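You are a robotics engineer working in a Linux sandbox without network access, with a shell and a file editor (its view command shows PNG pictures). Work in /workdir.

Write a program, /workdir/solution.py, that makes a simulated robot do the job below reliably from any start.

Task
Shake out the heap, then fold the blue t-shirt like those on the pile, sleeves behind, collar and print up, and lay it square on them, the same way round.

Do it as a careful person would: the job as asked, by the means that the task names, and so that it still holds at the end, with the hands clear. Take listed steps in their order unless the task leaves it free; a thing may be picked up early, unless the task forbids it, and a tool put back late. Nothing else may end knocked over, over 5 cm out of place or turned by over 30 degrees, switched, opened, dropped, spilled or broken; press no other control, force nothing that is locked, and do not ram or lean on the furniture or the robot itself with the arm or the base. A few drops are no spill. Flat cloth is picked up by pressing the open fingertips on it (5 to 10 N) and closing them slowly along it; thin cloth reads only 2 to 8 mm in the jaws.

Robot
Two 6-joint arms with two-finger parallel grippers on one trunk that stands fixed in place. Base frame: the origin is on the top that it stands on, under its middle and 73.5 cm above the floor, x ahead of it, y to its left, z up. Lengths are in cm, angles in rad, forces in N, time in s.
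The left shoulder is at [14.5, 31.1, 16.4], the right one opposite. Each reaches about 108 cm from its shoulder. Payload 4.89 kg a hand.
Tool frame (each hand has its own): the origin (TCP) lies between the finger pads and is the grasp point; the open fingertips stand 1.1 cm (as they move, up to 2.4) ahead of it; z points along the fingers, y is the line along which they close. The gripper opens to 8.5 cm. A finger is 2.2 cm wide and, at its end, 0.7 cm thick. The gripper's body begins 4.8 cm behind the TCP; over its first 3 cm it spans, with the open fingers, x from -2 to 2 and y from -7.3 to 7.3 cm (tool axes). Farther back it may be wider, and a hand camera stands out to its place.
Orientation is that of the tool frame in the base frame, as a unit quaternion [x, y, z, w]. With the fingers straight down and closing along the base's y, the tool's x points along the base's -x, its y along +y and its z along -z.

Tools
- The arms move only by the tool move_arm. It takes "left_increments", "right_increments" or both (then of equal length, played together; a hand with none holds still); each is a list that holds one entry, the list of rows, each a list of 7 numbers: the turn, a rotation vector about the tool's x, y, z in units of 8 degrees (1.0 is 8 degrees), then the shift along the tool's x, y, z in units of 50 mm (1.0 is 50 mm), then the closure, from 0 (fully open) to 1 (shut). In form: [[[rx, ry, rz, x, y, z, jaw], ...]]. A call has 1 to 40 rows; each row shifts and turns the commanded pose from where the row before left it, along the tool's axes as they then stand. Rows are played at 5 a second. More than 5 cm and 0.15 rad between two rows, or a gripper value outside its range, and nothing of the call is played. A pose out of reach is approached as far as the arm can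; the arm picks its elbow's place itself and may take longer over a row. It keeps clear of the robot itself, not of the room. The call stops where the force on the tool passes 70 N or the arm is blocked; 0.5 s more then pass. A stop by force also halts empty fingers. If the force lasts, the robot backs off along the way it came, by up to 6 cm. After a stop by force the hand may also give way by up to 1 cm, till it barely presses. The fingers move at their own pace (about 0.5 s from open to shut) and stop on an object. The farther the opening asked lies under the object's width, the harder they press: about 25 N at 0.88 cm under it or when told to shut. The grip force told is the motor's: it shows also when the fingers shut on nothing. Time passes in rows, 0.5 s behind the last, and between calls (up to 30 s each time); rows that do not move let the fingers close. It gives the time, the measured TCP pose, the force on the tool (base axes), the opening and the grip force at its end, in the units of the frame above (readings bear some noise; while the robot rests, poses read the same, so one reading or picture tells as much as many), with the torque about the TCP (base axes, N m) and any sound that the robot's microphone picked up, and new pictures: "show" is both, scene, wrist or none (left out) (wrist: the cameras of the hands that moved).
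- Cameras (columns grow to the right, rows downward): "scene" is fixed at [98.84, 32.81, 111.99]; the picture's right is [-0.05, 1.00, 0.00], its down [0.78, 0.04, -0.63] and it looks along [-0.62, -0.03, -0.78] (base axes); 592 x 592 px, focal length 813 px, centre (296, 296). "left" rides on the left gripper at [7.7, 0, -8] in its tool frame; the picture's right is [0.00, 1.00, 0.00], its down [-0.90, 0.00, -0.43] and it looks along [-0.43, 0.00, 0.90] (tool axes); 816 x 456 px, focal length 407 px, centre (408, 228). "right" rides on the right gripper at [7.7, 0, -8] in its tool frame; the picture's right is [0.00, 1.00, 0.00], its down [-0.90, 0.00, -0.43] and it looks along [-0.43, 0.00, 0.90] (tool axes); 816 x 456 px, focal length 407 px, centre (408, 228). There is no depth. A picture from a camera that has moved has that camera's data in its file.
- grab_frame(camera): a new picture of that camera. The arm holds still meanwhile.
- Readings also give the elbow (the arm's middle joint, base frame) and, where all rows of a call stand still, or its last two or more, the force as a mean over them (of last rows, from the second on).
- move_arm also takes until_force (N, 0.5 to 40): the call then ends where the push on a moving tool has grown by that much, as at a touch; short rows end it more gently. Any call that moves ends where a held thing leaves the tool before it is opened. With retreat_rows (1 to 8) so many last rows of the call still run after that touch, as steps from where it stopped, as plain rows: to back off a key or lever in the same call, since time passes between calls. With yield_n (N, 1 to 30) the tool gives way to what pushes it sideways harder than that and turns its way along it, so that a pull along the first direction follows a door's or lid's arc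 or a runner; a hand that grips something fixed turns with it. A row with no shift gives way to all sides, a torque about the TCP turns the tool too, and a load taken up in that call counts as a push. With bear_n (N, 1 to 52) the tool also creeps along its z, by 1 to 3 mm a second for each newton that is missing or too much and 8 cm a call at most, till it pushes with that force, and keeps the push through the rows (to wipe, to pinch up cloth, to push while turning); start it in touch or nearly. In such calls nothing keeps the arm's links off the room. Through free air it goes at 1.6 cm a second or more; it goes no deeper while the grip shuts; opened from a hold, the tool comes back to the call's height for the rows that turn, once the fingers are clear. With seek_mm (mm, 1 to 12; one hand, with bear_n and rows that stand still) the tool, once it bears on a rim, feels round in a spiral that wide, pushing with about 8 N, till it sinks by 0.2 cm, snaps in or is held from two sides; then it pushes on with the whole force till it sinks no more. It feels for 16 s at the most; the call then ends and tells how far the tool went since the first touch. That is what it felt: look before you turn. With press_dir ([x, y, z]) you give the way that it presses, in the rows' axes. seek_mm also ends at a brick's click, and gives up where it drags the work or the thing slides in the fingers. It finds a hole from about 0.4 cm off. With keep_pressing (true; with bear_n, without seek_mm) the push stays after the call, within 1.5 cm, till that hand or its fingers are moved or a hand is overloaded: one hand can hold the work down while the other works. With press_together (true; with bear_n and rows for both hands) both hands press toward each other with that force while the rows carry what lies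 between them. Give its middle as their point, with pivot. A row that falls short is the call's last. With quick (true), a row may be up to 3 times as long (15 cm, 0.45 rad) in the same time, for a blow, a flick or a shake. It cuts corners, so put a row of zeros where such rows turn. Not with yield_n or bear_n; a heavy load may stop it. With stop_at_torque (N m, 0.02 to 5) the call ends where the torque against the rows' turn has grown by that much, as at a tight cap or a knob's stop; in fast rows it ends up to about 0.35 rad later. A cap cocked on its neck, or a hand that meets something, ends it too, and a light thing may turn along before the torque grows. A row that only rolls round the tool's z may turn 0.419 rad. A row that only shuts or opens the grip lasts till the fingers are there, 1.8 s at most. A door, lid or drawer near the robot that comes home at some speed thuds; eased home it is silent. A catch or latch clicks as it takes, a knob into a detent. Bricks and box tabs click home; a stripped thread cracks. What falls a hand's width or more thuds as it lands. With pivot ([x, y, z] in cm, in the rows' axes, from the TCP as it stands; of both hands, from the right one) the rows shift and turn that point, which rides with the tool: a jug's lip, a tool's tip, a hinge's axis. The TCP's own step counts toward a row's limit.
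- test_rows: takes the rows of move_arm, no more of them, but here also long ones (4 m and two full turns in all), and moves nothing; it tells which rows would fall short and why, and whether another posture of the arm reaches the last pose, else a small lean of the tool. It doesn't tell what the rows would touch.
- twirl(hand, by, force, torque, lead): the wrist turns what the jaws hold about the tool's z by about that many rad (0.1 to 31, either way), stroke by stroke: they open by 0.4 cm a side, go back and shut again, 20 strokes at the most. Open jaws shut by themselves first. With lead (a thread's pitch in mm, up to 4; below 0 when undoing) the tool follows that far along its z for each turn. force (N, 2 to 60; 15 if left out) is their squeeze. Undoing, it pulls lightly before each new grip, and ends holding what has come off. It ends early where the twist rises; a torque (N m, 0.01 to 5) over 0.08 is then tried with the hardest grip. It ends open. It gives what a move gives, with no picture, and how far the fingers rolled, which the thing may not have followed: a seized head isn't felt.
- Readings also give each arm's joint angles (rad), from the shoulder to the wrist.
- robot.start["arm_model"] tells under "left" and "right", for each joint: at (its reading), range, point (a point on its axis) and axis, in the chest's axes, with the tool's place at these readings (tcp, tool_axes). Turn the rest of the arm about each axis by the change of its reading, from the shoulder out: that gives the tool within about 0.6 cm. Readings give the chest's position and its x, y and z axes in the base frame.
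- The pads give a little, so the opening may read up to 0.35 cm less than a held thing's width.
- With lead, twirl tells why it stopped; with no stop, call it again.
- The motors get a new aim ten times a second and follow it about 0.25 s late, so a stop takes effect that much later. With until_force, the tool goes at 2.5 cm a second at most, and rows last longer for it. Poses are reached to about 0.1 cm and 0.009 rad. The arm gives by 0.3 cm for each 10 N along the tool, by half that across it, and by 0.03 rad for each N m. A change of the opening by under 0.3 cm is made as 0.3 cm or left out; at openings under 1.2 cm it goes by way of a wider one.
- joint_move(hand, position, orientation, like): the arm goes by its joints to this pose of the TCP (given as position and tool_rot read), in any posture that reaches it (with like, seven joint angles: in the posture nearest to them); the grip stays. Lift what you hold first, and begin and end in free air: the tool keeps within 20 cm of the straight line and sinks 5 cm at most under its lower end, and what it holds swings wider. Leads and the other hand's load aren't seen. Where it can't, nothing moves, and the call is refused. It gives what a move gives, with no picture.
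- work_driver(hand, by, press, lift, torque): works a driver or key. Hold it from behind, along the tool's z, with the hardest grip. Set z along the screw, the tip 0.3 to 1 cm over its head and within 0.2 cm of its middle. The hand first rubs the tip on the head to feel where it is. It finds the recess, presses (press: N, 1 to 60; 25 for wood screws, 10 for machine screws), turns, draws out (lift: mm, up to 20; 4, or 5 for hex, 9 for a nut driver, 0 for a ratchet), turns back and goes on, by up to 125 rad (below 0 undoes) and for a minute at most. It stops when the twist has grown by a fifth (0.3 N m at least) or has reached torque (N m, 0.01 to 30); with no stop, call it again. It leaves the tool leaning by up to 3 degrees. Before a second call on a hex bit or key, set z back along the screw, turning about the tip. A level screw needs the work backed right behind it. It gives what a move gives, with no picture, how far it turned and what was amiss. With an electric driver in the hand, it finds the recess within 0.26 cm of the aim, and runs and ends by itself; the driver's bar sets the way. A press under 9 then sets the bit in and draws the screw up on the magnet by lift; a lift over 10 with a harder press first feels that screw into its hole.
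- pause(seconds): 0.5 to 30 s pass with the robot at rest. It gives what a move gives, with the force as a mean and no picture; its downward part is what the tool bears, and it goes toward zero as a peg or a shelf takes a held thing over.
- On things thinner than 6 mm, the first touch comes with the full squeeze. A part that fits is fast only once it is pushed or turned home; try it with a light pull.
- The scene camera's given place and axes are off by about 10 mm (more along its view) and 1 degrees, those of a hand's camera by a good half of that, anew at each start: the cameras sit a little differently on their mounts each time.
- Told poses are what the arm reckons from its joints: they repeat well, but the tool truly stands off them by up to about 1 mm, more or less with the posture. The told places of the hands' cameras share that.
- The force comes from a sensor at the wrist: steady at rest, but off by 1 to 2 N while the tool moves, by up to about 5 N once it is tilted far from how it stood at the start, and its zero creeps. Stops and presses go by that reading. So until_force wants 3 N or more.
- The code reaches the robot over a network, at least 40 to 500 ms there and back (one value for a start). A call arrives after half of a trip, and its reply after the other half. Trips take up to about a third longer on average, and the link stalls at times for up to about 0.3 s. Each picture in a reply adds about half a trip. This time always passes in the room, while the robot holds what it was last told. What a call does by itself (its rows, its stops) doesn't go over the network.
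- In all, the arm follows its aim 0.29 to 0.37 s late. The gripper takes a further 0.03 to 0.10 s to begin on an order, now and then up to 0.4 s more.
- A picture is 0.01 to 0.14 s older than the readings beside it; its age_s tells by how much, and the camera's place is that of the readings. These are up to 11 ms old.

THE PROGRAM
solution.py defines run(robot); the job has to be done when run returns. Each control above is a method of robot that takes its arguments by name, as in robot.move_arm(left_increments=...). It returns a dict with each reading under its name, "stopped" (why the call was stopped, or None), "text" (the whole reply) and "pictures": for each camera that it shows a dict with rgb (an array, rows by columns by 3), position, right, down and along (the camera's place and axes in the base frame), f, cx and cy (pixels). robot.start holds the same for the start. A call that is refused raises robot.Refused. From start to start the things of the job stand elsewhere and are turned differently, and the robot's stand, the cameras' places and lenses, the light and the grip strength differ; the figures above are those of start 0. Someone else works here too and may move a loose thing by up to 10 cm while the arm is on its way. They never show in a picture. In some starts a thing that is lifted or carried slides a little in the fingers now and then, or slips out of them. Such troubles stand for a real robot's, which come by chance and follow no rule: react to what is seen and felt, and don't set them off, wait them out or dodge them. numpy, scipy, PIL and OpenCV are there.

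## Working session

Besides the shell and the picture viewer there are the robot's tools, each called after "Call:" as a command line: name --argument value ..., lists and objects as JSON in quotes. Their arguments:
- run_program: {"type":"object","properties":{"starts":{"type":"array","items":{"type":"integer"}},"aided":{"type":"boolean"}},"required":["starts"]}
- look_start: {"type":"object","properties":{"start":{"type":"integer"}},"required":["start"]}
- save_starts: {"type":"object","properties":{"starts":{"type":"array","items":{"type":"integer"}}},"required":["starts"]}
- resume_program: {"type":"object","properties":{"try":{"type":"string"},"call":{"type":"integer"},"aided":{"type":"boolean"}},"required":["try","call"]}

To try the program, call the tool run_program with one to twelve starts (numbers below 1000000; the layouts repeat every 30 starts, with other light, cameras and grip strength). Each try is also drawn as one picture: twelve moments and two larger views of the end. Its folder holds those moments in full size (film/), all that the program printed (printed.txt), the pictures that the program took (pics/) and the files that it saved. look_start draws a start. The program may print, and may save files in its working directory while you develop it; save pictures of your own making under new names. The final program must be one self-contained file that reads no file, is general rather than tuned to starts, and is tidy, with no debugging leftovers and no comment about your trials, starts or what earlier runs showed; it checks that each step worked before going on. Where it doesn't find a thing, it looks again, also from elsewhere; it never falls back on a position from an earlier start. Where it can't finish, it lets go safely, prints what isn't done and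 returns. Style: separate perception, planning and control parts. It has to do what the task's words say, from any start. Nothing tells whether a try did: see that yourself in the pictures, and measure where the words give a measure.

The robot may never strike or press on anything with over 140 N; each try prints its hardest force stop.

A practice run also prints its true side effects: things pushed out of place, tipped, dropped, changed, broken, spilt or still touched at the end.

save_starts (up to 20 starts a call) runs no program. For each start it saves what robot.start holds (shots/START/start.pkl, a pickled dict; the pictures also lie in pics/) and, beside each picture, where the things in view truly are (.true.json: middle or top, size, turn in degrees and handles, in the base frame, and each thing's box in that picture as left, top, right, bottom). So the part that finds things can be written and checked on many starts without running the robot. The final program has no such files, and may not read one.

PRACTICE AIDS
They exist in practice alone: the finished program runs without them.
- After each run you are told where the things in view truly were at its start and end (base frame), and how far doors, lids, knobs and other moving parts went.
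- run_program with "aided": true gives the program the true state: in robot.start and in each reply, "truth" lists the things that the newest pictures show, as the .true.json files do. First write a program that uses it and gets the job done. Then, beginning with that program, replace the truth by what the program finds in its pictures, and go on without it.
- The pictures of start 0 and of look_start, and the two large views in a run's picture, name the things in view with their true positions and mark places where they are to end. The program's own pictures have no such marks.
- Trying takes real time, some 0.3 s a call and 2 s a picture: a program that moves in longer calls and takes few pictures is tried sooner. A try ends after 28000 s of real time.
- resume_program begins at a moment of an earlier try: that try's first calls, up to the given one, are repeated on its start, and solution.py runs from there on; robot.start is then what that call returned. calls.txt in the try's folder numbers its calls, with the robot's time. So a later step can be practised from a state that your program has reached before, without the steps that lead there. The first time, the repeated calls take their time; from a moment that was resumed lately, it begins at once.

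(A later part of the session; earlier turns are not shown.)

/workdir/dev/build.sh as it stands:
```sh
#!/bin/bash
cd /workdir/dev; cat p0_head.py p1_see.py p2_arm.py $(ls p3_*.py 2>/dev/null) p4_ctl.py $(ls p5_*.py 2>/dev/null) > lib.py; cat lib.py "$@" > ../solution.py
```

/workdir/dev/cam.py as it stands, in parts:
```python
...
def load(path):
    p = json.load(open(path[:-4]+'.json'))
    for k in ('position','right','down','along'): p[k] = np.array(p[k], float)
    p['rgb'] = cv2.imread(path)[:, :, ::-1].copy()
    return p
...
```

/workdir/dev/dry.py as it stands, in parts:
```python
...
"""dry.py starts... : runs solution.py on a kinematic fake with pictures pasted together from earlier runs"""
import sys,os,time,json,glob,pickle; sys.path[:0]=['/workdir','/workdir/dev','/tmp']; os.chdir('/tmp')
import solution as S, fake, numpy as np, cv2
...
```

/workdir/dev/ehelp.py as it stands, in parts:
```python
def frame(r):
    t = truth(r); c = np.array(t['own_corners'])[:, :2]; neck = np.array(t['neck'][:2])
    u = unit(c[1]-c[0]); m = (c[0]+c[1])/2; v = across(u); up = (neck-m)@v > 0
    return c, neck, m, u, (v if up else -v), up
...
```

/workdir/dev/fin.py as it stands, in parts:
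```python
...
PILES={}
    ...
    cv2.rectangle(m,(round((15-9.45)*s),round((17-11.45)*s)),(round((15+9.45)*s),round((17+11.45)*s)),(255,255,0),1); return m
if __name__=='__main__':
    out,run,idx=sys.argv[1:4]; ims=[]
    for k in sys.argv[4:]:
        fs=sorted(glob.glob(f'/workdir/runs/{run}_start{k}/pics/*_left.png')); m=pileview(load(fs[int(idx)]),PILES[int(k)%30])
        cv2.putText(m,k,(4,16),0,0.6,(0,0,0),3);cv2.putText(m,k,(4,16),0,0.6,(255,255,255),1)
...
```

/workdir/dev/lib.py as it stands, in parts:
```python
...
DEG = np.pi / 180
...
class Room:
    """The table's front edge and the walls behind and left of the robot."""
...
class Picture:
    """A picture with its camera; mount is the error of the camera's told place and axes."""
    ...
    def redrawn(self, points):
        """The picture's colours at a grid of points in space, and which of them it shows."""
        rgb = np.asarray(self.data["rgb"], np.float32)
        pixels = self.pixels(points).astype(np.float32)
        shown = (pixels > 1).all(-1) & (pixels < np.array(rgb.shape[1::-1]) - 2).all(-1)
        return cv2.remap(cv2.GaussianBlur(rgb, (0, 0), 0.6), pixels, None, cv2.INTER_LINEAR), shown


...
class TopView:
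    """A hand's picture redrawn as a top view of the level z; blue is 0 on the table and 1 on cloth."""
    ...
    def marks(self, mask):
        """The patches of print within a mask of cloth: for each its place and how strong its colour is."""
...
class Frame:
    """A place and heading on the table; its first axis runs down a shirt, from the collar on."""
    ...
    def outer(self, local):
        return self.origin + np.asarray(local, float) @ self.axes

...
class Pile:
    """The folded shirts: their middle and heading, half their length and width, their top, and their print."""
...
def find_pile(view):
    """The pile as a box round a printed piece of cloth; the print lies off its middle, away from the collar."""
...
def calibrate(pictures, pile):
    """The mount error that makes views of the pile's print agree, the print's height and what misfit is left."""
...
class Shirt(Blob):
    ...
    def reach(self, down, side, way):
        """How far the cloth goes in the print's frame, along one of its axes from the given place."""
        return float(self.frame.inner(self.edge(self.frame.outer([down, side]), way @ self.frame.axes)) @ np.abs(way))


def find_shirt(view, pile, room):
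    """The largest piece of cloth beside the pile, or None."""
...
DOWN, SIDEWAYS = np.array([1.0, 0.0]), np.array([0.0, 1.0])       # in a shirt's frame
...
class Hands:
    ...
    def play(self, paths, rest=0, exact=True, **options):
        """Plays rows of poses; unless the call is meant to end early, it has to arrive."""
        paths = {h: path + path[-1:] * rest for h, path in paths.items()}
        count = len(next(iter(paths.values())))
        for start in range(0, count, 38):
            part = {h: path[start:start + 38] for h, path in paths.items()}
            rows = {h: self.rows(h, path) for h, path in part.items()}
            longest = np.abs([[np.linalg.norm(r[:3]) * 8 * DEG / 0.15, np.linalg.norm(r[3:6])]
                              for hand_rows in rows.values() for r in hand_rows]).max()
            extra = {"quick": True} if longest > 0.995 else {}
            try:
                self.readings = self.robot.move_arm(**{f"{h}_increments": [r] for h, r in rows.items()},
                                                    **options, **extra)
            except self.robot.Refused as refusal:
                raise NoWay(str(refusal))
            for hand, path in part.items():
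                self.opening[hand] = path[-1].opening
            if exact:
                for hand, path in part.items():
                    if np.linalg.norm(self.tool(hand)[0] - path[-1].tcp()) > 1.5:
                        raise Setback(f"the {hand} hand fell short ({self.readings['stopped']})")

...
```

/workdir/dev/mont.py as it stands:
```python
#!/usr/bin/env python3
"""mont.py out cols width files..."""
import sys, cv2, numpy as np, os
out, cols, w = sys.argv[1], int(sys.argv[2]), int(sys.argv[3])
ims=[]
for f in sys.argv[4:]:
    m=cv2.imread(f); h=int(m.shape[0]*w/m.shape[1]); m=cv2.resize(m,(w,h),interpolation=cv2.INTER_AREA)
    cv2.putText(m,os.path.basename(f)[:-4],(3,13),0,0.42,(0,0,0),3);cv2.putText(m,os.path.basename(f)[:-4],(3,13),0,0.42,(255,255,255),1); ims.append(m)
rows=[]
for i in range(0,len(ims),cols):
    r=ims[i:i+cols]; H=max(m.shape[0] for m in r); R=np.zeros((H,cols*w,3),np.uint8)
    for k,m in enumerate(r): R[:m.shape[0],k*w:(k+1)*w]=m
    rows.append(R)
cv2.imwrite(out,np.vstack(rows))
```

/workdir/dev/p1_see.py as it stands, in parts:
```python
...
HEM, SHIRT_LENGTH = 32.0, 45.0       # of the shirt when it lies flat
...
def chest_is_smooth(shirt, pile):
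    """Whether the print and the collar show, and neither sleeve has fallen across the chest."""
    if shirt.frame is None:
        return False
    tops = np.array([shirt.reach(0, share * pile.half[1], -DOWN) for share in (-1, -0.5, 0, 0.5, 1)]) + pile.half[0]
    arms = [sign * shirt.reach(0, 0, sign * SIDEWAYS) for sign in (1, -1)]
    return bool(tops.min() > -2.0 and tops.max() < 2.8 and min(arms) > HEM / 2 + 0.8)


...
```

```bash
cd /workdir; cat > /tmp/h9.py <<'E'
import sys,glob,json,re,time,pickle; sys.path.insert(0,'/workdir/dev')
from cam import load
from lib import *
from fin import PILES
np.set_printoptions(precision=1,suppress=True)
P=[load(f) for f in sorted(glob.glob(f'/workdir/runs/015_start16/pics/*_left.png'))[1:5]]
pile=find_pile(TopView(Picture(P[0]),4.0)); m,top,res=calibrate(P,pile); pile0=find_pile(TopView(Picture(P[3],m),top)); pickle.dump(pile0,open('/tmp/pile.pkl','wb')); print(pile0.half,pile0.marks[:,:2].mean(0))
for idx in (-4,-3):
  for k in (7,8,11,13,14,16,17,19,22):
    T=PILES[k]; pile=replace(pile0,frame=Frame(np.array(T['centre'][:2]),(T['yaw']-90)*DEG))
    s=find_shirt(TopView(Picture(load(sorted(glob.glob(f'/workdir/runs/016_start{k}/pics/*_left.png'))[idx])),0.6),pile,Room(52.5,73,-24))
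    print(k,'tops',np.array([s.reach(0, share * pile.half[1], -DOWN) for share in (-1, -0.5, 0, 0.5, 1)]) + pile.half[0],'arms',np.array([sign * s.reach(0, 0, sign * SIDEWAYS) for sign in (1, -1)]),
      ('sides',np.array([[sign * s.reach(pile.half[0] + down, 0, sign * SIDEWAYS) for sign in (1, -1)] for down in (0.5, 3, 5.5)]).ravel()) if idx==-4 else ('fold',np.array([s.reach(0, share * pile.half[1], DOWN) for share in (-1.4, -1, 0, 1, 1.4)]) - pile.half[0],np.array([s.reach(0, sign * 1.6 * pile.half[1], -DOWN) for sign in (1, -1)]) + pile.half[0]))
E
python3 /tmp/h9.py; cd dev; python3 dry.py 2 >/dev/null; grep -v "^#" /tmp/log.txt | head -20 | cut -c1-200
```

```text
[11.   9.1] [ 2.9 -0.2]
7 tops [3.  0.7 1.5 0.7 2. ] arms [22.9 19.2] ('sides', array([15.5, 15.8, 15.7, 15.9, 15.8, 16. ]))
8 tops [3.3 0.8 1.7 0.6 2. ] arms [24.2 18.9] ('sides', array([16. , 15.7, 15.9, 15.6, 16. , 15.7]))
11 tops [2.9 0.7 1.4 0.6 2. ] arms [23.4 17.8] ('sides', array([15.8, 16.2, 15.9, 16.2, 15.8, 16.3]))
13 tops [3.4 1.5 1.9 1.2 2.3] arms [24.2 21.5] ('sides', array([15.5, 15.2, 15.6, 15.2, 15.6, 15.3]))
14 tops [ 2.7 -0.   1.1  0.3  1.7] arms [24.1 22.6] ('sides', array([16.2, 15.9, 16.2, 16.1, 16.2, 16.1]))
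16 tops [ 2.2 -0.2  0.8  0.2  1.7] arms [19.4 19.7] ('sides', array([16. , 16.1, 16. , 16.1, 16. , 16.1]))
17 tops [2.9 0.1 1.1 0.2 1.4] arms [19.9 20.2] ('sides', array([16.4, 15.5, 16.4, 15.5, 16.4, 15.5]))
19 tops [2.9 0.3 1.4 0.7 2.1] arms [19.4 18.1] ('sides', array([15.7, 15.4, 15.8, 15.5, 15.8, 15.4]))
22 tops [ 2.1 -0.8  0.3 -0.3  1. ] arms [19.4 19.8] ('sides', array([16.6, 16.5, 16.4, 16.5, 16.2, 16.7]))
7 tops [ 2.2 -0.   0.9  0.2  1.5] arms [20.7 21.2] ('fold', array([0. , 0.7, 1. , 1.2, 1.1]), array([4.1, 4. ]))
8 tops [ 2.3  0.2  0.9 -0.   1.2] arms [19.8 22. ] ('fold', array([0.5, 0.8, 0.8, 0.6, 0.5]), array([3.7, 2.4]))
11 tops [1.5 0.1 1.1 0.1 1.6] arms [20.2 21.3] ('fold', array([0. , 0.5, 1.2, 1.4, 1.3]), array([3.7, 3.3]))
13 tops [2.9 0.8 1.5 0.7 2.1] arms [19.5 21. ] ('fold', array([0.8, 1.4, 1.2, 1. , 0.7]), array([4.3, 4.7]))
14 tops [ 1.4 -0.3  0.4 -0.1  1. ] arms [20.  22.8] ('fold', array([0.4, 0.5, 0.5, 0.3, 0.3]), array([1.9, 1.9]))
16 tops [ 1.8 -0.1  0.8  0.2  1.3] arms [20.4 20.5] ('fold', array([0.5, 0.7, 0.5, 0.4, 0.1]), array([1.8, 2.4]))
17 tops [ 1.2 -0.2  0.7 -0.2  0.9] arms [21.2 21.9] ('fold', array([0.3, 0.5, 0.4, 0.4, 0.3]), array([1.2, 1.6]))
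19 tops [ 0.1 -0.1  0.6  0.4  1.5] arms [20.3 19.8] ('fold', array([-0.5, -0.1,  0.1,  0.6,  0.3]), array([3.3, 0.7]))
22 tops [ 1.3 -0.5  0.6 -0.2  0.7] arms [21.5 21.3] ('fold', array([1.3, 1. , 0.7, 1. , 1.1]), array([1.7, 1.6]))
CAL (array([ 1.14518910e-03, -5.13146410e-04, -4.84958698e-03, -6.33887563e-06,
       -3.26904148e-05,  3.36521193e-05]), 4.499356764080051, 0.0011685393678237319)
SEE 1 area 310 hem None frame None
HOLD {'right': ([32.0, 29.8], 36, [0.0, 0.0]), 'left': ([15.0, 17.4], 36, [16.0, 12.0])}
SEE 2 area 984 hem [[22.0, 40.8], [21.8, 10.4]] frame None
FLAT False
HOLD {'right': ([23.4, 11.8], 90, [0.0, 0.0]), 'left': ([23.4, 39.2], -60, [-20.0, 35.0])}
SEE 3 area 1132 hem None frame ([30.0, 24.8], -0.1)
FLAT False
HOLD {'left': ([30.4, 47.4], 89, [-1.0, -30.0]), 'right': ([29.4, 3.4], 89, [0.0, 0.0])}
SEE 4 area 774 hem None frame ([37.3, 26.0], -1.1)
FLAT False
HOLD {'left': ([27.0, 32.0], -72, [-6.0, 19.0]), 'right': ([36.2, 4.4], 108, [-0.0, 0.0])}
ROOM Room(front=52.6, left=73.19999999999999, back=-24.0) Pile(frame=Frame(origin=array([28.78059326, -8.80529936]), angle=np.float64(-0.14576595520597974)), half=array([11.02438558,  9.24026979]), to
       [ 6.63410146, -0.12042435,  1.26893673],
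       [ 2.85469959,  3.99594672,  1.21443598],
       [ 6.64069214, -4.44697212,  0.78489477],
       [ 2.82935805, -0.15110116,  0.84065277],
       [-0.80920425,  4.00087212,  0.8026517 ],
       [ 2.7908219 , -4.43835564,  0.64097306],
```

```bash
cd /workdir/dev; python3 - <<'E'
s=open('p1_see.py').read()
s=s.replace("return bool(tops.min() > -2.0 and tops.max() < 2.8 and min(arms) > HEM / 2 + 0.8)","return bool(tops.min() > -2.0 and tops[1:4].max() < 2.7 and tops.max() < 4.2 and min(arms) > HEM / 2 + 0.8)")
open('p1_see.py','w').write(s)
E
bash build.sh dbg.py; (python3 dry.py $(seq 0 2 29) 22j > /tmp/o1 &  python3 dry.py $(seq 1 2 29) 7j > /tmp/o2; wait); cat /tmp/o1 /tmp/o2 | sed 's/shirt //g' | cut -c1-200
```

```text
0 128 7 shaken out | turned | laid flat | halved | stacked
2 108 8 shaken out | laid flat | halved | stacked
4 129 8 shaken out | turned | laid flat | halved | stacked
6 128 10 shaken out | turned | laid flat | halved | stacked
8 106 9 shaken out | laid flat | halved | stacked
10 107 8 shaken out | laid flat | halved | stacked
12 129 10 shaken out | turned | laid flat | halved | stacked
14 106 7 shaken out | laid flat | halved | stacked
16 106 9 shaken out | laid flat | halved | stacked
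18 130 10 shaken out | turned | laid flat | halved | stacked
20 132 11 shaken out | turned | laid flat | halved | stacked
22 107 8 shaken out | laid flat | halved | stacked
24 107 9 shaken out | laid flat | halved | stacked
26 128 12 shaken out | turned | laid flat | halved | stacked
28 130 12 shaken out | turned | laid flat | halved | stacked
22j 131 11 shaken out | shaken out | laid flat | halved | stacked
1 125 8 shaken out | turned | laid flat | halved | stacked
3 130 11 shaken out | turned | laid flat | halved | stacked
5 127 9 shaken out | turned | laid flat | halved | stacked
7 105 8 shaken out | laid flat | halved | stacked
9 128 9 shaken out | turned | laid flat | halved | stacked
11 106 8 shaken out | laid flat | halved | stacked
13 107 8 shaken out | laid flat | halved | stacked
15 108 8 shaken out | laid flat | halved | stacked
17 105 9 shaken out | laid flat | halved | stacked
19 106 8 shaken out | laid flat | halved | stacked
21 106 9 shaken out | laid flat | halved | stacked
23 127 10 shaken out | turned | laid flat | halved | stacked
25 108 8 shaken out | laid flat | halved | stacked
27 104 11 shaken out | laid flat | halved | stacked
29 126 12 shaken out | turned | laid flat | halved | stacked
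7j 127 10 shaken out | shaken out | laid flat | halved | stacked
```

```bash
cd /workdir/dev; echo "MOST_STEPS = 9" > lim.py; bash build.sh dbg.py lim.py
```

```text
(no output)
```

Call:
run_program --starts '[30,31,32,35,37,39,40,43,44,50,51,57]'

```text
start 30: the program ran to its end; ended at 171 s after 67 calls; force stops 0; side effects: none; picture: runs/017_start30/film.png
truly, at the start (base frame, cm): blue t-shirt middle [25.3, 23.1, 3.0], its own corners (two of the hem, then the upper outer ends) [[24.5, 30.2, 0.2], [25.1, 24.7, 0.1], [15.1, 19.5, 0.1], [32.8, 29.1, 0.1]], the middle of its top edge [22.6, 14.5, 0.4], 20% lying open; folded blue t-shirt middle [29.4, -18.4, 3.7], turned 68.0 degrees; folded blue t-shirt middle [28.5, -18.8, 1.6], turned 66.0 degrees; small grey board middle [28.7, -18.7, 0.3], turned 67.0 degrees
truly, at the end (base frame, cm): blue t-shirt middle [29.5, -19.4, 6.3], its own corners (two of the hem, then the upper outer ends) [[19.5, -18.5, 4.9], [22.1, -13.9, 4.9], [27.3, -20.5, 4.9], [29.4, -18.6, 6.2]], the middle of its top edge [19.4, -14.6, 5.0], 27% lying open; folded blue t-shirt middle [29.4, -18.4, 3.7], turned 68.0 degrees; folded blue t-shirt middle [28.5, -18.8, 1.6], turned 66.0 degrees; small grey board middle [28.7, -18.7, 0.3], turned 67.0 degrees
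shirt shaken out
shirt turned
shirt laid flat
shirt halved
shirt stacked

start 31: the program ran to its end; ended at 169 s after 69 calls; force stops 0; side effects: none; picture: runs/017_start31/film.png
truly, at the start (base frame, cm): blue t-shirt middle [25.3, 23.1, 3.0], its own corners (two of the hem, then the upper outer ends) [[24.5, 30.2, 0.2], [25.1, 24.7, 0.1], [15.1, 19.5, 0.1], [32.8, 29.1, 0.1]], the middle of its top edge [22.6, 14.5, 0.4], 20% lying open; folded blue t-shirt middle [34.3, -25.3, 3.7], turned 78.0 degrees; folded blue t-shirt middle [33.3, -25.1, 1.6], turned 75.0 degrees; small grey board middle [33.7, -25.6, 0.3], turned 76.0 degrees
truly, at the end (base frame, cm): blue t-shirt middle [34.3, -26.6, 6.1], its own corners (two of the hem, then the upper outer ends) [[24.6, -27.3, 4.9], [25.8, -20.5, 4.9], [31.7, -28.7, 4.8], [33.1, -25.3, 5.2]], the middle of its top edge [23.2, -24.1, 5.0], 28% lying open; folded blue t-shirt middle [34.3, -25.3, 3.7], turned 78.0 degrees; folded blue t-shirt middle [33.3, -25.1, 1.6], turned 75.0 degrees; small grey board middle [33.7, -25.6, 0.3], turned 76.0 degrees
shirt shaken out
shirt turned
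shirt laid flat
shirt halved
shirt stacked

start 32: the program ran to its end; ended at 140 s after 59 calls; force stops 0; side effects: none; picture: runs/017_start32/film.png
truly, at the start (base frame, cm): blue t-shirt middle [22.7, 24.9, 3.0], its own corners (two of the hem, then the upper outer ends) [[23.5, 17.8, 0.2], [22.9, 23.3, 0.1], [32.9, 28.5, 0.1], [15.2, 18.9, 0.1]], the middle of its top edge [25.4, 33.5, 0.4], 20% lying open; folded blue t-shirt middle [28.5, -9.3, 3.7], turned 81.0 degrees; folded blue t-shirt middle [27.5, -9.0, 1.6], turned 78.0 degrees; small grey board middle [27.9, -9.6, 0.3], turned 80.0 degrees
truly, at the end (base frame, cm): blue t-shirt middle [29.1, -9.8, 6.1], its own corners (two of the hem, then the upper outer ends) [[19.1, -10.5, 4.9], [20.9, -8.0, 4.9], [27.1, -12.7, 4.9], [27.1, -9.5, 6.9]], the middle of its top edge [18.4, -7.4, 5.0], 29% lying open; folded blue t-shirt middle [28.5, -9.3, 3.7], turned 81.0 degrees; folded blue t-shirt middle [27.5, -9.0, 1.6], turned 78.0 degrees; small grey board middle [27.9, -9.6, 0.3], turned 80.0 degrees
shirt shaken out
shirt laid flat
shirt halved
shirt stacked

start 35: the program ran to its end; ended at 175 s after 69 calls; force stops 0; side effects: none; picture: runs/017_start35/film.png
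truly, at the start (base frame, cm): blue t-shirt middle [25.3, 23.1, 3.0], its own corners (two of the hem, then the upper outer ends) [[24.5, 30.2, 0.2], [25.1, 24.7, 0.1], [15.1, 19.5, 0.1], [32.8, 29.1, 0.1]], the middle of its top edge [22.6, 14.5, 0.4], 20% lying open; folded blue t-shirt middle [31.8, -22.2, 3.7], turned 106.0 degrees
truly, at the end (base frame, cm): blue t-shirt middle [32.6, -22.8, 6.2], its own corners (two of the hem, then the upper outer ends) [[23.7, -28.4, 4.9], [24.7, -23.3, 4.9], [32.1, -25.2, 4.9], [29.6, -20.6, 6.6]], the middle of its top edge [21.8, -25.3, 5.1], 27% lying open; folded blue t-shirt middle [31.8, -22.3, 3.7], turned 106.0 degrees; folded blue t-shirt middle [30.9, -23.4, 1.6], turned 103.0 degrees; small grey board middle [31.5, -22.8, 0.3], turned 105.0 degrees
shirt shaken out
shirt turned
shirt laid flat
shirt halved
shirt stacked

start 37: the program ran to its end; ended at 216 s after 89 calls; force stops 0; side effects: none; picture: runs/017_start37/film.png
truly, at the start (base frame, cm): blue t-shirt middle [22.7, 24.9, 3.0], its own corners (two of the hem, then the upper outer ends) [[23.5, 17.8, 0.2], [22.9, 23.3, 0.1], [32.9, 28.5, 0.1], [15.2, 18.9, 0.1]], the middle of its top edge [25.4, 33.5, 0.4], 20% lying open; folded blue t-shirt middle [31.6, -25.7, 3.7], turned 76.0 degrees; folded blue t-shirt middle [30.7, -25.7, 1.6], turned 73.0 degrees; small grey board middle [31.0, -26.0, 0.3], turned 75.0 degrees
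truly, at the end (base frame, cm): blue t-shirt middle [31.7, -25.7, 5.9], its own corners (two of the hem, then the upper outer ends) [[23.3, -24.7, 4.9], [23.3, -21.1, 4.9], [29.2, -28.6, 5.9], [30.0, -22.0, 5.5]], the middle of its top edge [20.7, -22.3, 4.7], 29% lying open; folded blue t-shirt middle [31.6, -25.7, 3.7], turned 76.0 degrees; folded blue t-shirt middle [30.7, -25.7, 1.6], turned 73.0 degrees; small grey board middle [31.0, -26.0, 0.3], turned 75.0 degrees
shirt trailed out
shirt shaken out
shirt shaken out
shirt turned
shirt laid flat
shirt halved
shirt stacked

start 39: the program ran to its end; ended at 150 s after 67 calls; force stops 0; side effects: none; picture: runs/017_start39/film.png
truly, at the start (base frame, cm): blue t-shirt middle [25.3, 23.1, 3.0], its own corners (two of the hem, then the upper outer ends) [[24.5, 30.2, 0.2], [25.1, 24.7, 0.1], [15.1, 19.5, 0.1], [32.8, 29.1, 0.1]], the middle of its top edge [22.6, 14.5, 0.4], 20% lying open; folded blue t-shirt middle [30.2, -15.3, 3.7], turned 110.0 degrees; folded blue t-shirt middle [29.3, -16.2, 1.6], turned 107.0 degrees; small grey board middle [29.8, -15.9, 0.3], turned 109.0 degrees
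truly, at the end (base frame, cm): blue t-shirt middle [31.3, -15.9, 6.2], its own corners (two of the hem, then the upper outer ends) [[22.9, -20.9, 4.9], [23.7, -16.7, 4.9], [30.7, -19.3, 4.9], [28.3, -16.7, 6.9]], the middle of its top edge [20.3, -19.6, 4.9], 28% lying open; folded blue t-shirt middle [30.2, -15.3, 3.7], turned 110.0 degrees; folded blue t-shirt middle [29.3, -16.2, 1.6], turned 107.0 degrees; small grey board middle [29.8, -15.9, 0.3], turned 109.0 degrees
shirt shaken out
shirt turned
shirt laid flat
shirt halved
shirt stacked

start 40: the program ran to its end; ended at 147 s after 57 calls; force stops 0; side effects: none; picture: runs/017_start40/film.png
truly, at the start (base frame, cm): blue t-shirt middle [22.7, 24.9, 3.0], its own corners (two of the hem, then the upper outer ends) [[23.5, 17.8, 0.2], [22.9, 23.3, 0.1], [32.9, 28.5, 0.1], [15.2, 18.9, 0.1]], the middle of its top edge [25.4, 33.5, 0.4], 20% lying open; folded blue t-shirt middle [31.9, -12.0, 3.7], turned 89.0 degrees; folded blue t-shirt middle [30.9, -12.2, 1.6], turned 86.0 degrees; small grey board middle [31.4, -12.4, 0.3], turned 87.0 degrees
truly, at the end (base frame, cm): blue t-shirt middle [32.3, -13.1, 6.2], its own corners (two of the hem, then the upper outer ends) [[20.9, -17.9, 4.9], [23.4, -12.9, 5.1], [31.1, -15.3, 4.8], [30.7, -11.4, 6.3]], the middle of its top edge [21.8, -11.9, 5.6], 27% lying open; folded blue t-shirt middle [31.9, -12.0, 3.7], turned 89.0 degrees; folded blue t-shirt middle [30.9, -12.2, 1.6], turned 86.0 degrees; small grey board middle [31.4, -12.4, 0.3], turned 87.0 degrees
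shirt shaken out
shirt laid flat
shirt halved
shirt stacked

start 43: the program ran to its end; ended at 256 s after 107 calls; force stops 0; side effects: none; picture: runs/017_start43/film.png
truly, at the start (base frame, cm): blue t-shirt middle [22.7, 24.9, 3.0], its own corners (two of the hem, then the upper outer ends) [[23.5, 17.8, 0.2], [22.9, 23.3, 0.1], [32.9, 28.5, 0.1], [15.2, 18.9, 0.1]], the middle of its top edge [25.4, 33.5, 0.4], 20% lying open; folded blue t-shirt middle [33.4, -18.7, 3.7], turned 96.0 degrees
truly, at the end (base frame, cm): blue t-shirt middle [34.1, -18.9, 6.3], its own corners (two of the hem, then the upper outer ends) [[25.0, -22.5, 5.2], [24.3, -16.1, 4.9], [33.1, -22.6, 4.9], [31.6, -17.5, 6.3]], the middle of its top edge [23.4, -21.2, 5.0], 26% lying open; folded blue t-shirt middle [33.7, -18.2, 3.7], turned 97.0 degrees; folded blue t-shirt middle [32.5, -19.1, 1.6], turned 94.0 degrees; small grey board middle [33.2, -18.7, 0.3], turned 95.0 degrees
shirt trailed out
shirt shaken out
shirt shaken out
shirt shaken out
shirt shaken out
shirt laid flat
shirt halved
shirt stacked

start 44: the program ran to its end; ended at 138 s after 57 calls; force stops 0; side effects: none; picture: runs/017_start44/film.png
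truly, at the start (base frame, cm): blue t-shirt middle [22.7, 24.9, 3.0], its own corners (two of the hem, then the upper outer ends) [[23.5, 17.8, 0.2], [22.9, 23.3, 0.1], [32.9, 28.5, 0.1], [15.2, 18.9, 0.1]], the middle of its top edge [25.4, 33.5, 0.4], 20% lying open; folded blue t-shirt middle [30.4, -22.5, 3.7], turned 100.0 degrees
truly, at the end (base frame, cm): blue t-shirt middle [30.6, -23.5, 6.1], its own corners (two of the hem, then the upper outer ends) [[22.0, -27.5, 4.9], [23.0, -24.3, 4.9], [30.2, -26.5, 4.9], [27.7, -22.6, 6.5]], the middle of its top edge [19.5, -24.8, 4.8], 27% lying open; folded blue t-shirt middle [30.4, -22.6, 3.7], turned 100.0 degrees; folded blue t-shirt middle [29.4, -23.7, 1.6], turned 98.0 degrees; small grey board middle [30.0, -23.1, 0.3], turned 99.0 degrees
shirt shaken out
shirt laid flat
shirt halved
shirt stacked

start 50: the program ran to its end; ended at 166 s after 67 calls; force stops 0; side effects: none; picture: runs/017_start50/film.png
truly, at the start (base frame, cm): blue t-shirt middle [30.3, 3.1, 3.0], its own corners (two of the hem, then the upper outer ends) [[29.5, 10.2, 0.2], [30.1, 4.7, 0.1], [20.1, -0.5, 0.1], [37.8, 9.1, 0.1]], the middle of its top edge [27.6, -5.5, 0.4], 20% lying open
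truly, at the end (base frame, cm): blue t-shirt middle [34.6, -47.4, 6.2], its own corners (two of the hem, then the upper outer ends) [[23.6, -49.2, 4.9], [25.9, -42.4, 4.9], [32.4, -47.2, 4.9], [33.8, -45.1, 5.3]], the middle of its top edge [24.0, -44.3, 5.4], 28% lying open; folded blue t-shirt middle [34.5, -46.8, 3.7], turned 76.0 degrees; folded blue t-shirt middle [33.6, -46.8, 1.6], turned 73.0 degrees; small grey board middle [33.9, -47.1, 0.3], turned 74.0 degrees
shirt shaken out
shirt turned
shirt laid flat
shirt halved
shirt stacked

start 51: the program ran to its end; ended at 228 s after 93 calls; force stops 0; side effects: none; picture: runs/017_start51/film.png
truly, at the start (base frame, cm): blue t-shirt middle [22.7, 24.9, 3.0], its own corners (two of the hem, then the upper outer ends) [[23.5, 17.8, 0.2], [22.9, 23.3, 0.1], [32.9, 28.5, 0.1], [15.2, 18.9, 0.1]], the middle of its top edge [25.4, 33.5, 0.4], 20% lying open; folded blue t-shirt middle [30.4, -23.7, 3.7], turned 80.0 degrees; folded blue t-shirt middle [29.4, -23.4, 1.6], turned 78.0 degrees
truly, at the end (base frame, cm): blue t-shirt middle [30.6, -24.8, 6.2], its own corners (two of the hem, then the upper outer ends) [[20.5, -25.4, 4.9], [23.8, -23.1, 4.9], [29.5, -27.4, 4.8], [29.0, -20.6, 6.6]], the middle of its top edge [19.8, -22.7, 4.9], 26% lying open; folded blue t-shirt middle [30.4, -23.7, 3.7], turned 80.0 degrees; folded blue t-shirt middle [29.4, -23.4, 1.6], turned 78.0 degrees; small grey board middle [29.8, -24.0, 0.3], turned 79.0 degrees
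shirt trailed out
shirt shaken out
shirt shaken out
shirt turned
shirt laid flat
shirt halved
shirt stacked

start 57: the program ran to its end; ended at 176 s after 67 calls; force stops 0; side effects: none; picture: runs/017_start57/film.png
truly, at the start (base frame, cm): blue t-shirt middle [27.7, 4.9, 3.0], its own corners (two of the hem, then the upper outer ends) [[28.5, -2.2, 0.2], [27.9, 3.3, 0.1], [37.9, 8.5, 0.1], [20.2, -1.1, 0.1]], the middle of its top edge [30.4, 13.5, 0.4], 20% lying open; folded blue t-shirt middle [35.0, -41.3, 3.7], turned 120.0 degrees; folded blue t-shirt middle [34.4, -41.8, 1.6], turned 117.0 degrees
truly, at the end (base frame, cm): blue t-shirt middle [36.1, -42.2, 6.3], its own corners (two of the hem, then the upper outer ends) [[28.8, -50.1, 4.9], [27.3, -45.9, 4.9], [36.3, -45.8, 4.9], [36.7, -41.2, 5.9]], the middle of its top edge [26.5, -46.4, 5.5], 27% lying open; folded blue t-shirt middle [35.0, -41.3, 3.7], turned 120.0 degrees; folded blue t-shirt middle [34.4, -41.8, 1.6], turned 117.0 degrees; small grey board middle [34.8, -42.0, 0.3], turned 119.0 degrees
shirt shaken out
shirt laid flat
shirt laid flat
shirt halved
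shirt stacked
```

```bash
cd /workdir; ls runs/017_start30; cat > dev/fin2.py <<'E'
#!/usr/bin/env python3
"""fin2.py out run [starts]: the end on the pile in the pile's frame (true outline in yellow), and the oblique view"""
import sys,os,glob,json,pickle; sys.path.insert(0,os.path.dirname(__file__))
from cam import load
from lib import *
def runs(run,ks): return [f'/workdir/runs/{run}_start{k}' for k in ks] or sorted(glob.glob(f'/workdir/runs/{run}_start*'),key=lambda d:int(d.split('start')[1]))
def state(d):
    s=pickle.load(open(d+'/state.pkl','rb')); return s['mount'],Pile(Frame(s['origin'],s['angle']),s['half'],s['top'],s['marks'])
def pileview(p,pile,z=6.5,s=10):
    G=np.stack(np.mgrid[-16*s:16*s,-15*s:15*s],-1)/s
    m,_=p.redrawn(np.dstack([pile.frame.outer(G),np.full(G.shape[:2],z)]))
    m=np.ascontiguousarray(np.clip(m*(170/np.median(m[100:220,100:200,2])),0,255).astype('u1'))
    cv2.rectangle(m,(round((15-9.45)*s),round((16-11.85)*s)),(round((15+9.45)*s),round((16+11.05)*s)),(255,255,0),1); return m
if __name__=='__main__':
    out,run=sys.argv[1:3]; ims=[]
    for d in runs(run,sys.argv[3:]):
        if not os.path.exists(d+'/state.pkl'): continue
        mount,pile=state(d); fs=sorted(glob.glob(d+'/pics/*_left.png')); m=pileview(Picture(load(fs[-2]),mount),pile); k=d.split('start')[1]
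        cv2.putText(m,k,(4,16),0,0.6,(0,0,0),3);cv2.putText(m,k,(4,16),0,0.6,(255,255,255),1)
        o=load(fs[-1])['rgb'][110:350,228:588].astype('f4'); o=np.clip(o*170/np.median(o[90:130,140:220,2]),0,255).astype('u1'); ims.append(np.vstack([m,cv2.resize(o,(300,200),interpolation=cv2.INTER_AREA)]))
    c=min(6,len(ims))
    while len(ims)%c: ims.append(ims[0]*0)
    cv2.imwrite(out,np.vstack([np.hstack(ims[i:i+c]) for i in range(0,len(ims),c)])[:,:,::-1])
E
rm -f /tmp/a.png; python3 dev/fin2.py /tmp/a.png 017
```

```text
calls.txt
film
film.png
log.txt
pics
printed.txt
see01.png
see02.png
see03.png
see04.png
see05.png
solution.py
state.pkl
```

View /tmp/a.png

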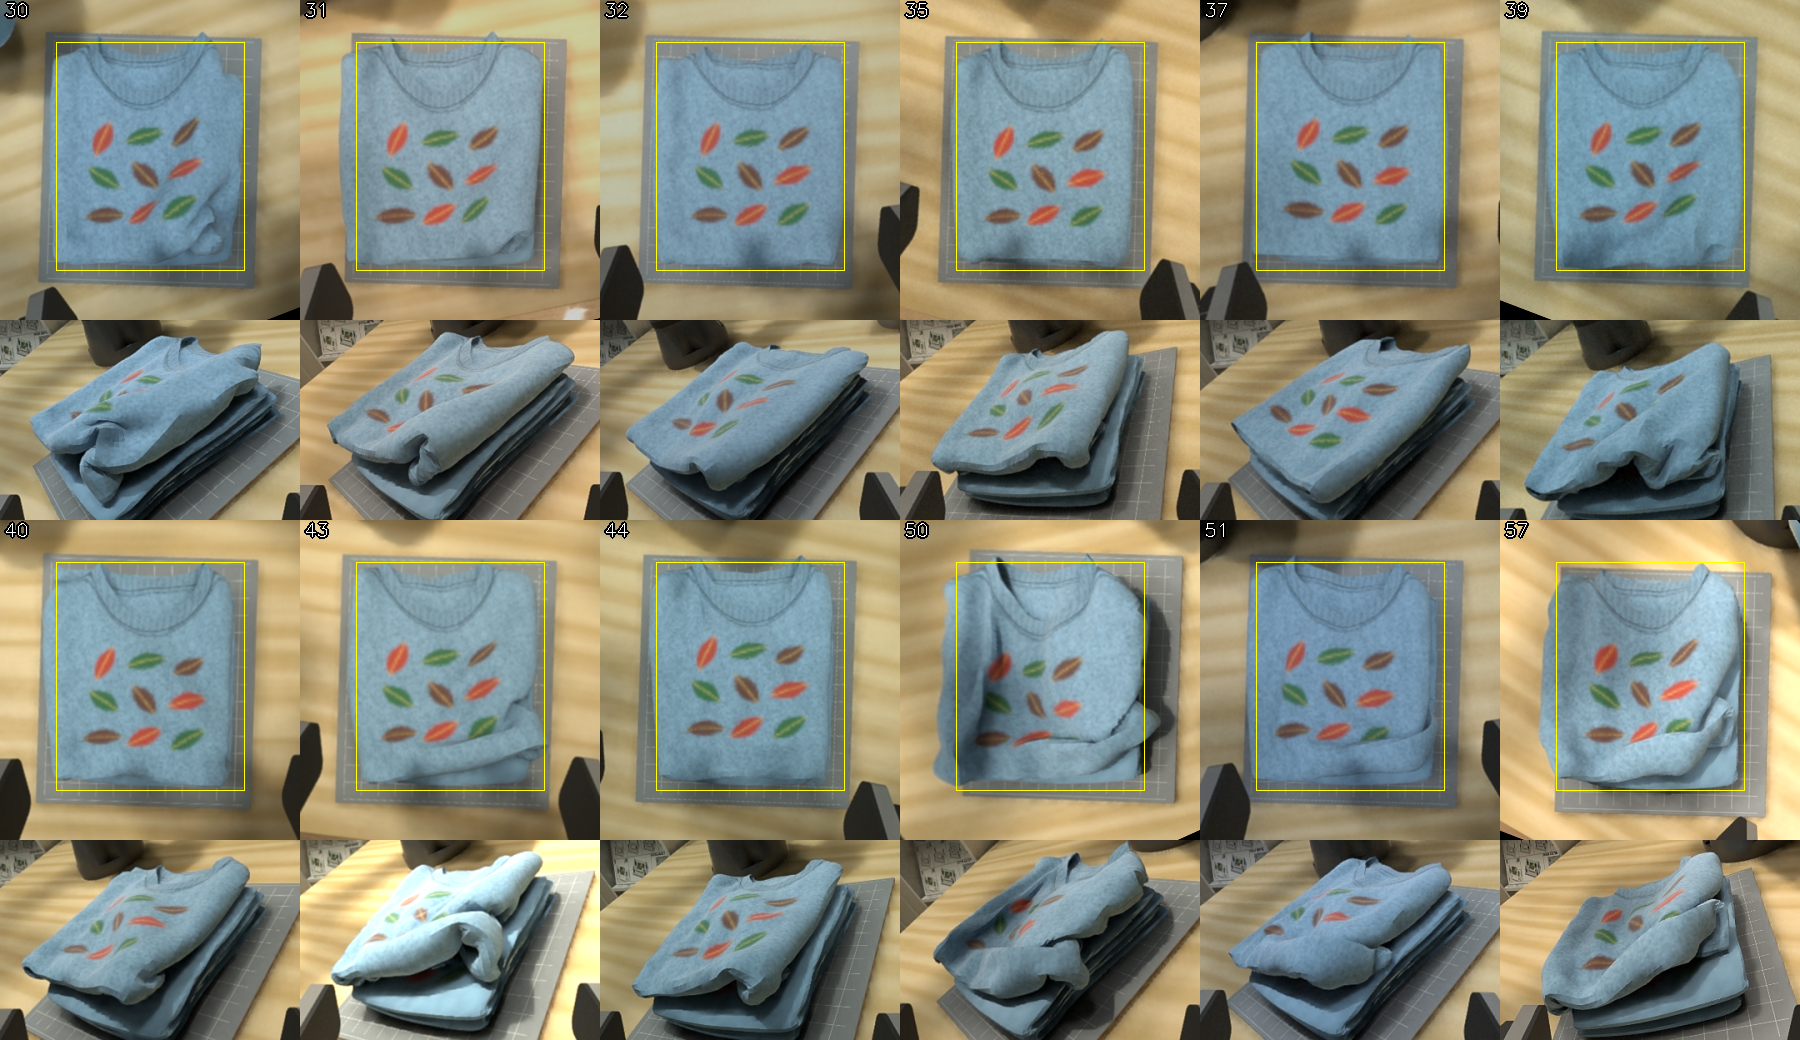

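```bash
cd /workdir; for k in 30 31 32 35 37 39 40 43 44 50 51 57; do echo "== $k $(grep HOLD runs/017_start$k/log.txt | tail -1)"; n=$(grep -n HOLD runs/017_start$k/log.txt | tail -1 | cut -d: -f1); tail -n +$n runs/017_start$k/log.txt | grep move_arm | sed -n '3,7p' | sed -E 's/F\[[^]]*\]//g; s/wall=[0-9]+//; s/move_arm//' | awk 'NR==1||NR==2||NR==5' | cut -c1-140; done; python3 dev/mont.py /tmp/a.png 6 320 $(for k in 30 31 32 35 37 39 40 43 44 50 51 57; do ls runs/017_start$k/see*.png | tail -1; done)
```

```text
== 30 HOLD {'right': ([47.6, 7.3], 0, [0.0, -0.0]), 'left': ([30.5, 7.4], 0, [10.0, -0.0])}
#58  10 ['bear_n'] t=150.2  | [30.2, 7.3, 2.9]  w0.77 g6.3 | [47.7, 7.4, 2.8]  w0.77 g5.9
#59  9 [] t=153.0  | [28.9, 15.0, 28.0]  w0.71 g5.6 | [46.4, 15.3, 28.0]  w0.68 g4.1
#62  6 [] t=163.0  | [18.9, -22.0, 8.5]  w0.71 g5.5 | [35.0, -28.5, 8.6]  w0.68 g4.1
== 31 HOLD {'right': ([47.8, 0.8], 0, [0.0, -0.0]), 'left': ([30.9, 0.8], 0, [10.0, -0.0])}
#60  10 ['bear_n'] t=147.9  | [30.5, 0.7, 2.9]  w0.8 g11.3 | [47.8, 0.8, 2.8]  w0.8 g5.8
#61  8 [] t=151.0  | [29.4, 8.9, 28.0]  w0.76 g10.8 | [46.5, 8.8, 27.9]  w0.76 g5.5
#64  7 [] t=161.6  | [25.2, -29.6, 7.7]  w0.71 g10.0 | [41.2, -34.7, 8.6]  w0.76 g6.0
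== 32 HOLD {'right': ([47.9, 16.4], -1, [0.0, -0.0]), 'left': ([31.2, 16.8], -1, [10.0, -0.0])}
#50  10 ['bear_n'] t=119.5  | [30.9, 16.8, 2.9]  w0.67 g7.7 | [48.0, 16.4, 2.9]  w0.72 g11.8
#51  10 [] t=122.5  | [29.6, 23.6, 27.8]  w0.64 g6.3 | [46.6, 24.6, 27.9]  w0.67 g10.6
#54  6 [] t=132.9  | [19.2, -15.8, 8.2]  w0.61 g5.5 | [35.9, -18.3, 8.4]  w0.67 g10.4
== 35 HOLD {'right': ([47.0, 3.9], 0, [0.0, -0.0]), 'left': ([30.0, 4.0], 0, [10.0, -0.0])}
#60  10 ['bear_n'] t=154.4  | [29.7, 4.0, 2.8]  w0.65 g11.3 | [47.1, 3.9, 2.9]  w0.8 g10.9
#61  9 [] t=157.1  | [28.3, 11.7, 28.0]  w0.65 g11.3 | [45.7, 12.0, 28.0]  w0.65 g7.0
#64  7 [] t=167.5  | [26.2, -30.6, 8.0]  w0.6 g9.9 | [42.8, -26.9, 8.4]  w0.68 g8.2
== 37 HOLD {'left': ([29.8, 18.4], 0, [0.0, 0.0]), 'right': ([47.5, 18.5], 0, [-10.0, -0.0])}
#80  10 ['bear_n'] t=197.9  | [30.0, 18.4, 2.9]  w0.72 g11.1 | [48.0, 18.5, 2.9]  w0.68 g10.9
#81  9 [] t=201.4  | [28.0, 9.9, 27.9]  w0.68 g9.8 | [46.2, 10.7, 28.1]  w0.68 g10.2
#84  6 [] t=210.7  | [24.2, -15.8, 8.4]  w0.68 g9.5 | [41.8, -20.3, 8.5]  w0.68 g10.3
== 39 HOLD {'right': ([48.2, 11.0], 0, [0.0, 0.0]), 'left': ([30.8, 10.9], 0, [10.0, 0.0])}
#58  10 ['bear_n'] t=131.4  | [30.4, 10.8, 2.9]  w0.71 g4.9 | [48.2, 11.1, 2.9]  w0.71 g12.0
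#59  9 [] t=134.4  | [28.8, 18.1, 28.0]  w0.44 g41.9 | [46.6, 19.0, 28.0]  w0.64 g10.0
#62  6 [] t=144.2  | [25.0, -24.6, 8.5]  w0.44 g41.9 | [41.6, -19.3, 8.7]  w0.69 g10.0
== 40 HOLD {'right': ([47.8, 13.4], 1, [0.0, 0.0]), 'left': ([30.3, 13.0], 1, [10.0, 0.0])}
#48  10 ['bear_n'] t=126.3  | [30.0, 13.0, 2.9]  w0.59 g10.7 | [47.8, 13.4, 2.8]  w0.76 g9.6
#49  10 [] t=129.4  | [28.6, 20.0, 27.7]  w0.49 g40.5 | [46.5, 21.4, 27.9]  w0.73 g8.6
#52  6 [] t=139.7  | [22.5, -19.3, 8.4]  w0.49 g41.3 | [40.2, -19.8, 8.5]  w0.76 g9.1
== 43 HOLD {'right': ([47.5, 8.3], 0, [0.0, 0.0]), 'left': ([30.2, 8.2], 0, [10.0, 0.0])}
#98  10 ['bear_n'] t=237.4  | [29.9, 8.2, 2.9]  w0.72 g12.6 | [47.6, 8.4, 2.9]  w0.61 g10.1
#99  9 [] t=240.1  | [28.6, 15.4, 27.8]  w0.72 g11.9 | [46.3, 16.4, 28.0]  w0.55 g6.7
#102  6 [] t=249.5  | [25.7, -26.9, 8.3]  w0.72 g12.1 | [43.1, -24.8, 8.4]  w0.55 g7.1
== 44 HOLD {'right': ([47.9, 3.3], 0, [0.0, 0.0]), 'left': ([31.2, 3.3], 0, [10.0, 0.0])}
#48  10 ['bear_n'] t=117.8  | [31.0, 3.3, 2.9]  w0.73 g9.1 | [48.0, 3.3, 2.9]  w0.64 g10.6
#49  8 [] t=120.4  | [29.5, 11.4, 28.0]  w0.68 g7.0 | [46.4, 11.3, 28.0]  w0.59 g9.5
#52  8 [] t=130.6  | [24.4, -29.7, 7.8]  w0.64 g5.3 | [40.7, -28.2, 8.2]  w0.64 g9.3
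== 50 HOLD {'left': ([47.8, -1.2], 0, [0.0, 0.0]), 'right': ([30.7, -1.2], 0, [10.0, 0.0])}
#58  10 ['bear_n'] t=145.0  | [47.9, -1.2, 2.8]  w0.4 g43.9 | [30.4, -1.2, 2.9]  w0.6 g15.9
#59  8 [] t=147.8  | [47.1, 6.8, 28.0]  w0.4 g43.8 | [29.5, 6.8, 28.0]  w0.48 g43.4
#62  6 [] t=159.1  | [41.8, -54.6, 7.8]  w0.36 g43.9 | [24.9, -52.1, 8.6]  w0.48 g43.5
== 51 HOLD {'right': ([47.6, 2.0], -1, [0.0, -0.0]), 'left': ([30.5, 2.2], -1, [10.0, -0.0])}
#84  10 ['bear_n'] t=205.4  | [30.2, 2.1, 2.9]  w0.72 g9.3 | [47.6, 2.0, 2.8]  w0.76 g15.0
#85  8 [] t=208.8  | [29.0, 10.3, 28.0]  w0.68 g6.7 | [46.4, 10.2, 27.9]  w0.72 g13.3
#88  9 [] t=219.3  | [21.6, -28.1, 7.7]  w0.64 g5.3 | [38.1, -32.4, 8.4]  w0.72 g13.7
== 57 HOLD {'left': ([48.1, -1.7], 1, [0.0, 0.0]), 'right': ([30.8, -1.8], 1, [10.0, 0.0])}
#58  10 ['bear_n'] t=154.4  | [48.2, -1.7, 3.0]  w0.81 g12.9 | [30.6, -1.7, 2.8]  w0.73 g5.1
#59  8 [] t=157.1  | [47.0, 6.4, 28.0]  w0.73 g10.3 | [29.5, 6.0, 28.0]  w0.44 g37.4
#62  6 [] t=168.6  | [46.5, -43.0, 8.3]  w0.68 g8.0 | [31.5, -52.4, 8.3]  w0.39 g37.3
```

View /tmp/a.png

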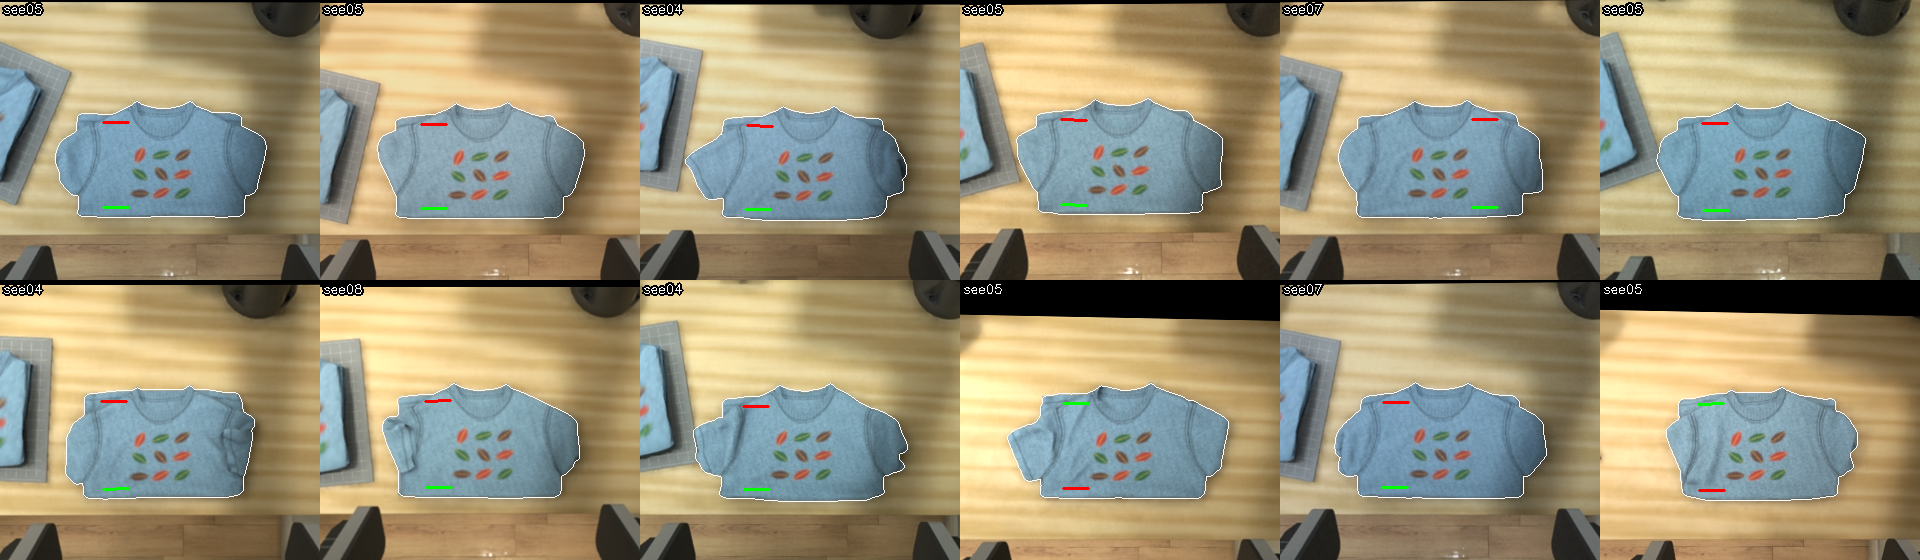

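```bash
cd /workdir; ls runs/017_start30/film runs/017_start43/film; sed -n '56,66p' runs/017_start30/calls.txt | cut -c1-200; grep -n "#5[3-9]\|#6" runs/017_start30/log.txt | cut -c1-60
```

```text
runs/017_start30/film:
00_0s.png
01_12s.png
02_32s.png
03_46s.png
04_63s.png
05_77s.png
06_87s.png
07_102s.png
08_116s.png
09_131s.png
10_161s.png
11_171s.png

runs/017_start43/film:
00_0s.png
01_19s.png
02_39s.png
03_52s.png
04_68s.png
05_91s.png
06_117s.png
07_143s.png
08_171s.png
09_188s.png
10_223s.png
11_256s.png
56 140.2 s move_arm
57 141.5 s move_arm
58 150.2 s move_arm
59 153.0 s move_arm
60 157.6 s move_arm
61 160.7 s move_arm
62 163.0 s move_arm
63 165.3 s move_arm
64 167.5 s move_arm
65 167.8 s grab_frame
66 170.4 s move_arm
6:#6 grab_frame 0 ['left'] t=None wall=13
68:#53 grab_frame 0 ['left'] t=None wall=1155
69:#54 move_arm 6 ['quick'] t=136.1 wall=1157 | [47.3, 17.5,
70:#55 grab_frame 0 ['left'] t=None wall=1159
74:#56 move_arm 11 ['quick'] t=140.2 wall=1164 | [30.2, 7.7,
75:#57 move_arm 2 [] t=141.5 wall=1171 | [30.1, 7.3, 2.8] F[
76:#58 move_arm 10 ['bear_n'] t=150.2 wall=1303 | [30.2, 7.3
77:#59 move_arm 9 [] t=153.0 wall=1338 | [28.9, 15.0, 28.0] 
78:#60 move_arm 18 [] t=157.6 wall=1378 | [19.1, -20.8, 44.4
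79:#61 move_arm 11 [] t=160.7 wall=1403 | [24.7, -6.6, 25.4]
80:#62 move_arm 6 [] t=163.0 wall=1427 | [18.9, -22.0, 8.5] 
81:#63 move_arm 4 [] t=165.3 wall=1456 | [19.0, -20.6, 14.2]
91:#64 move_arm 6 ['quick'] t=167.5 wall=1461 | [37.5, -18.6
92:#65 grab_frame 0 ['left'] t=None wall=1462
93:#66 move_arm 4 ['quick'] t=170.4 wall=1465 | [46.3, -1.2,
94:#67 grab_frame 0 ['left'] t=None wall=1466
```

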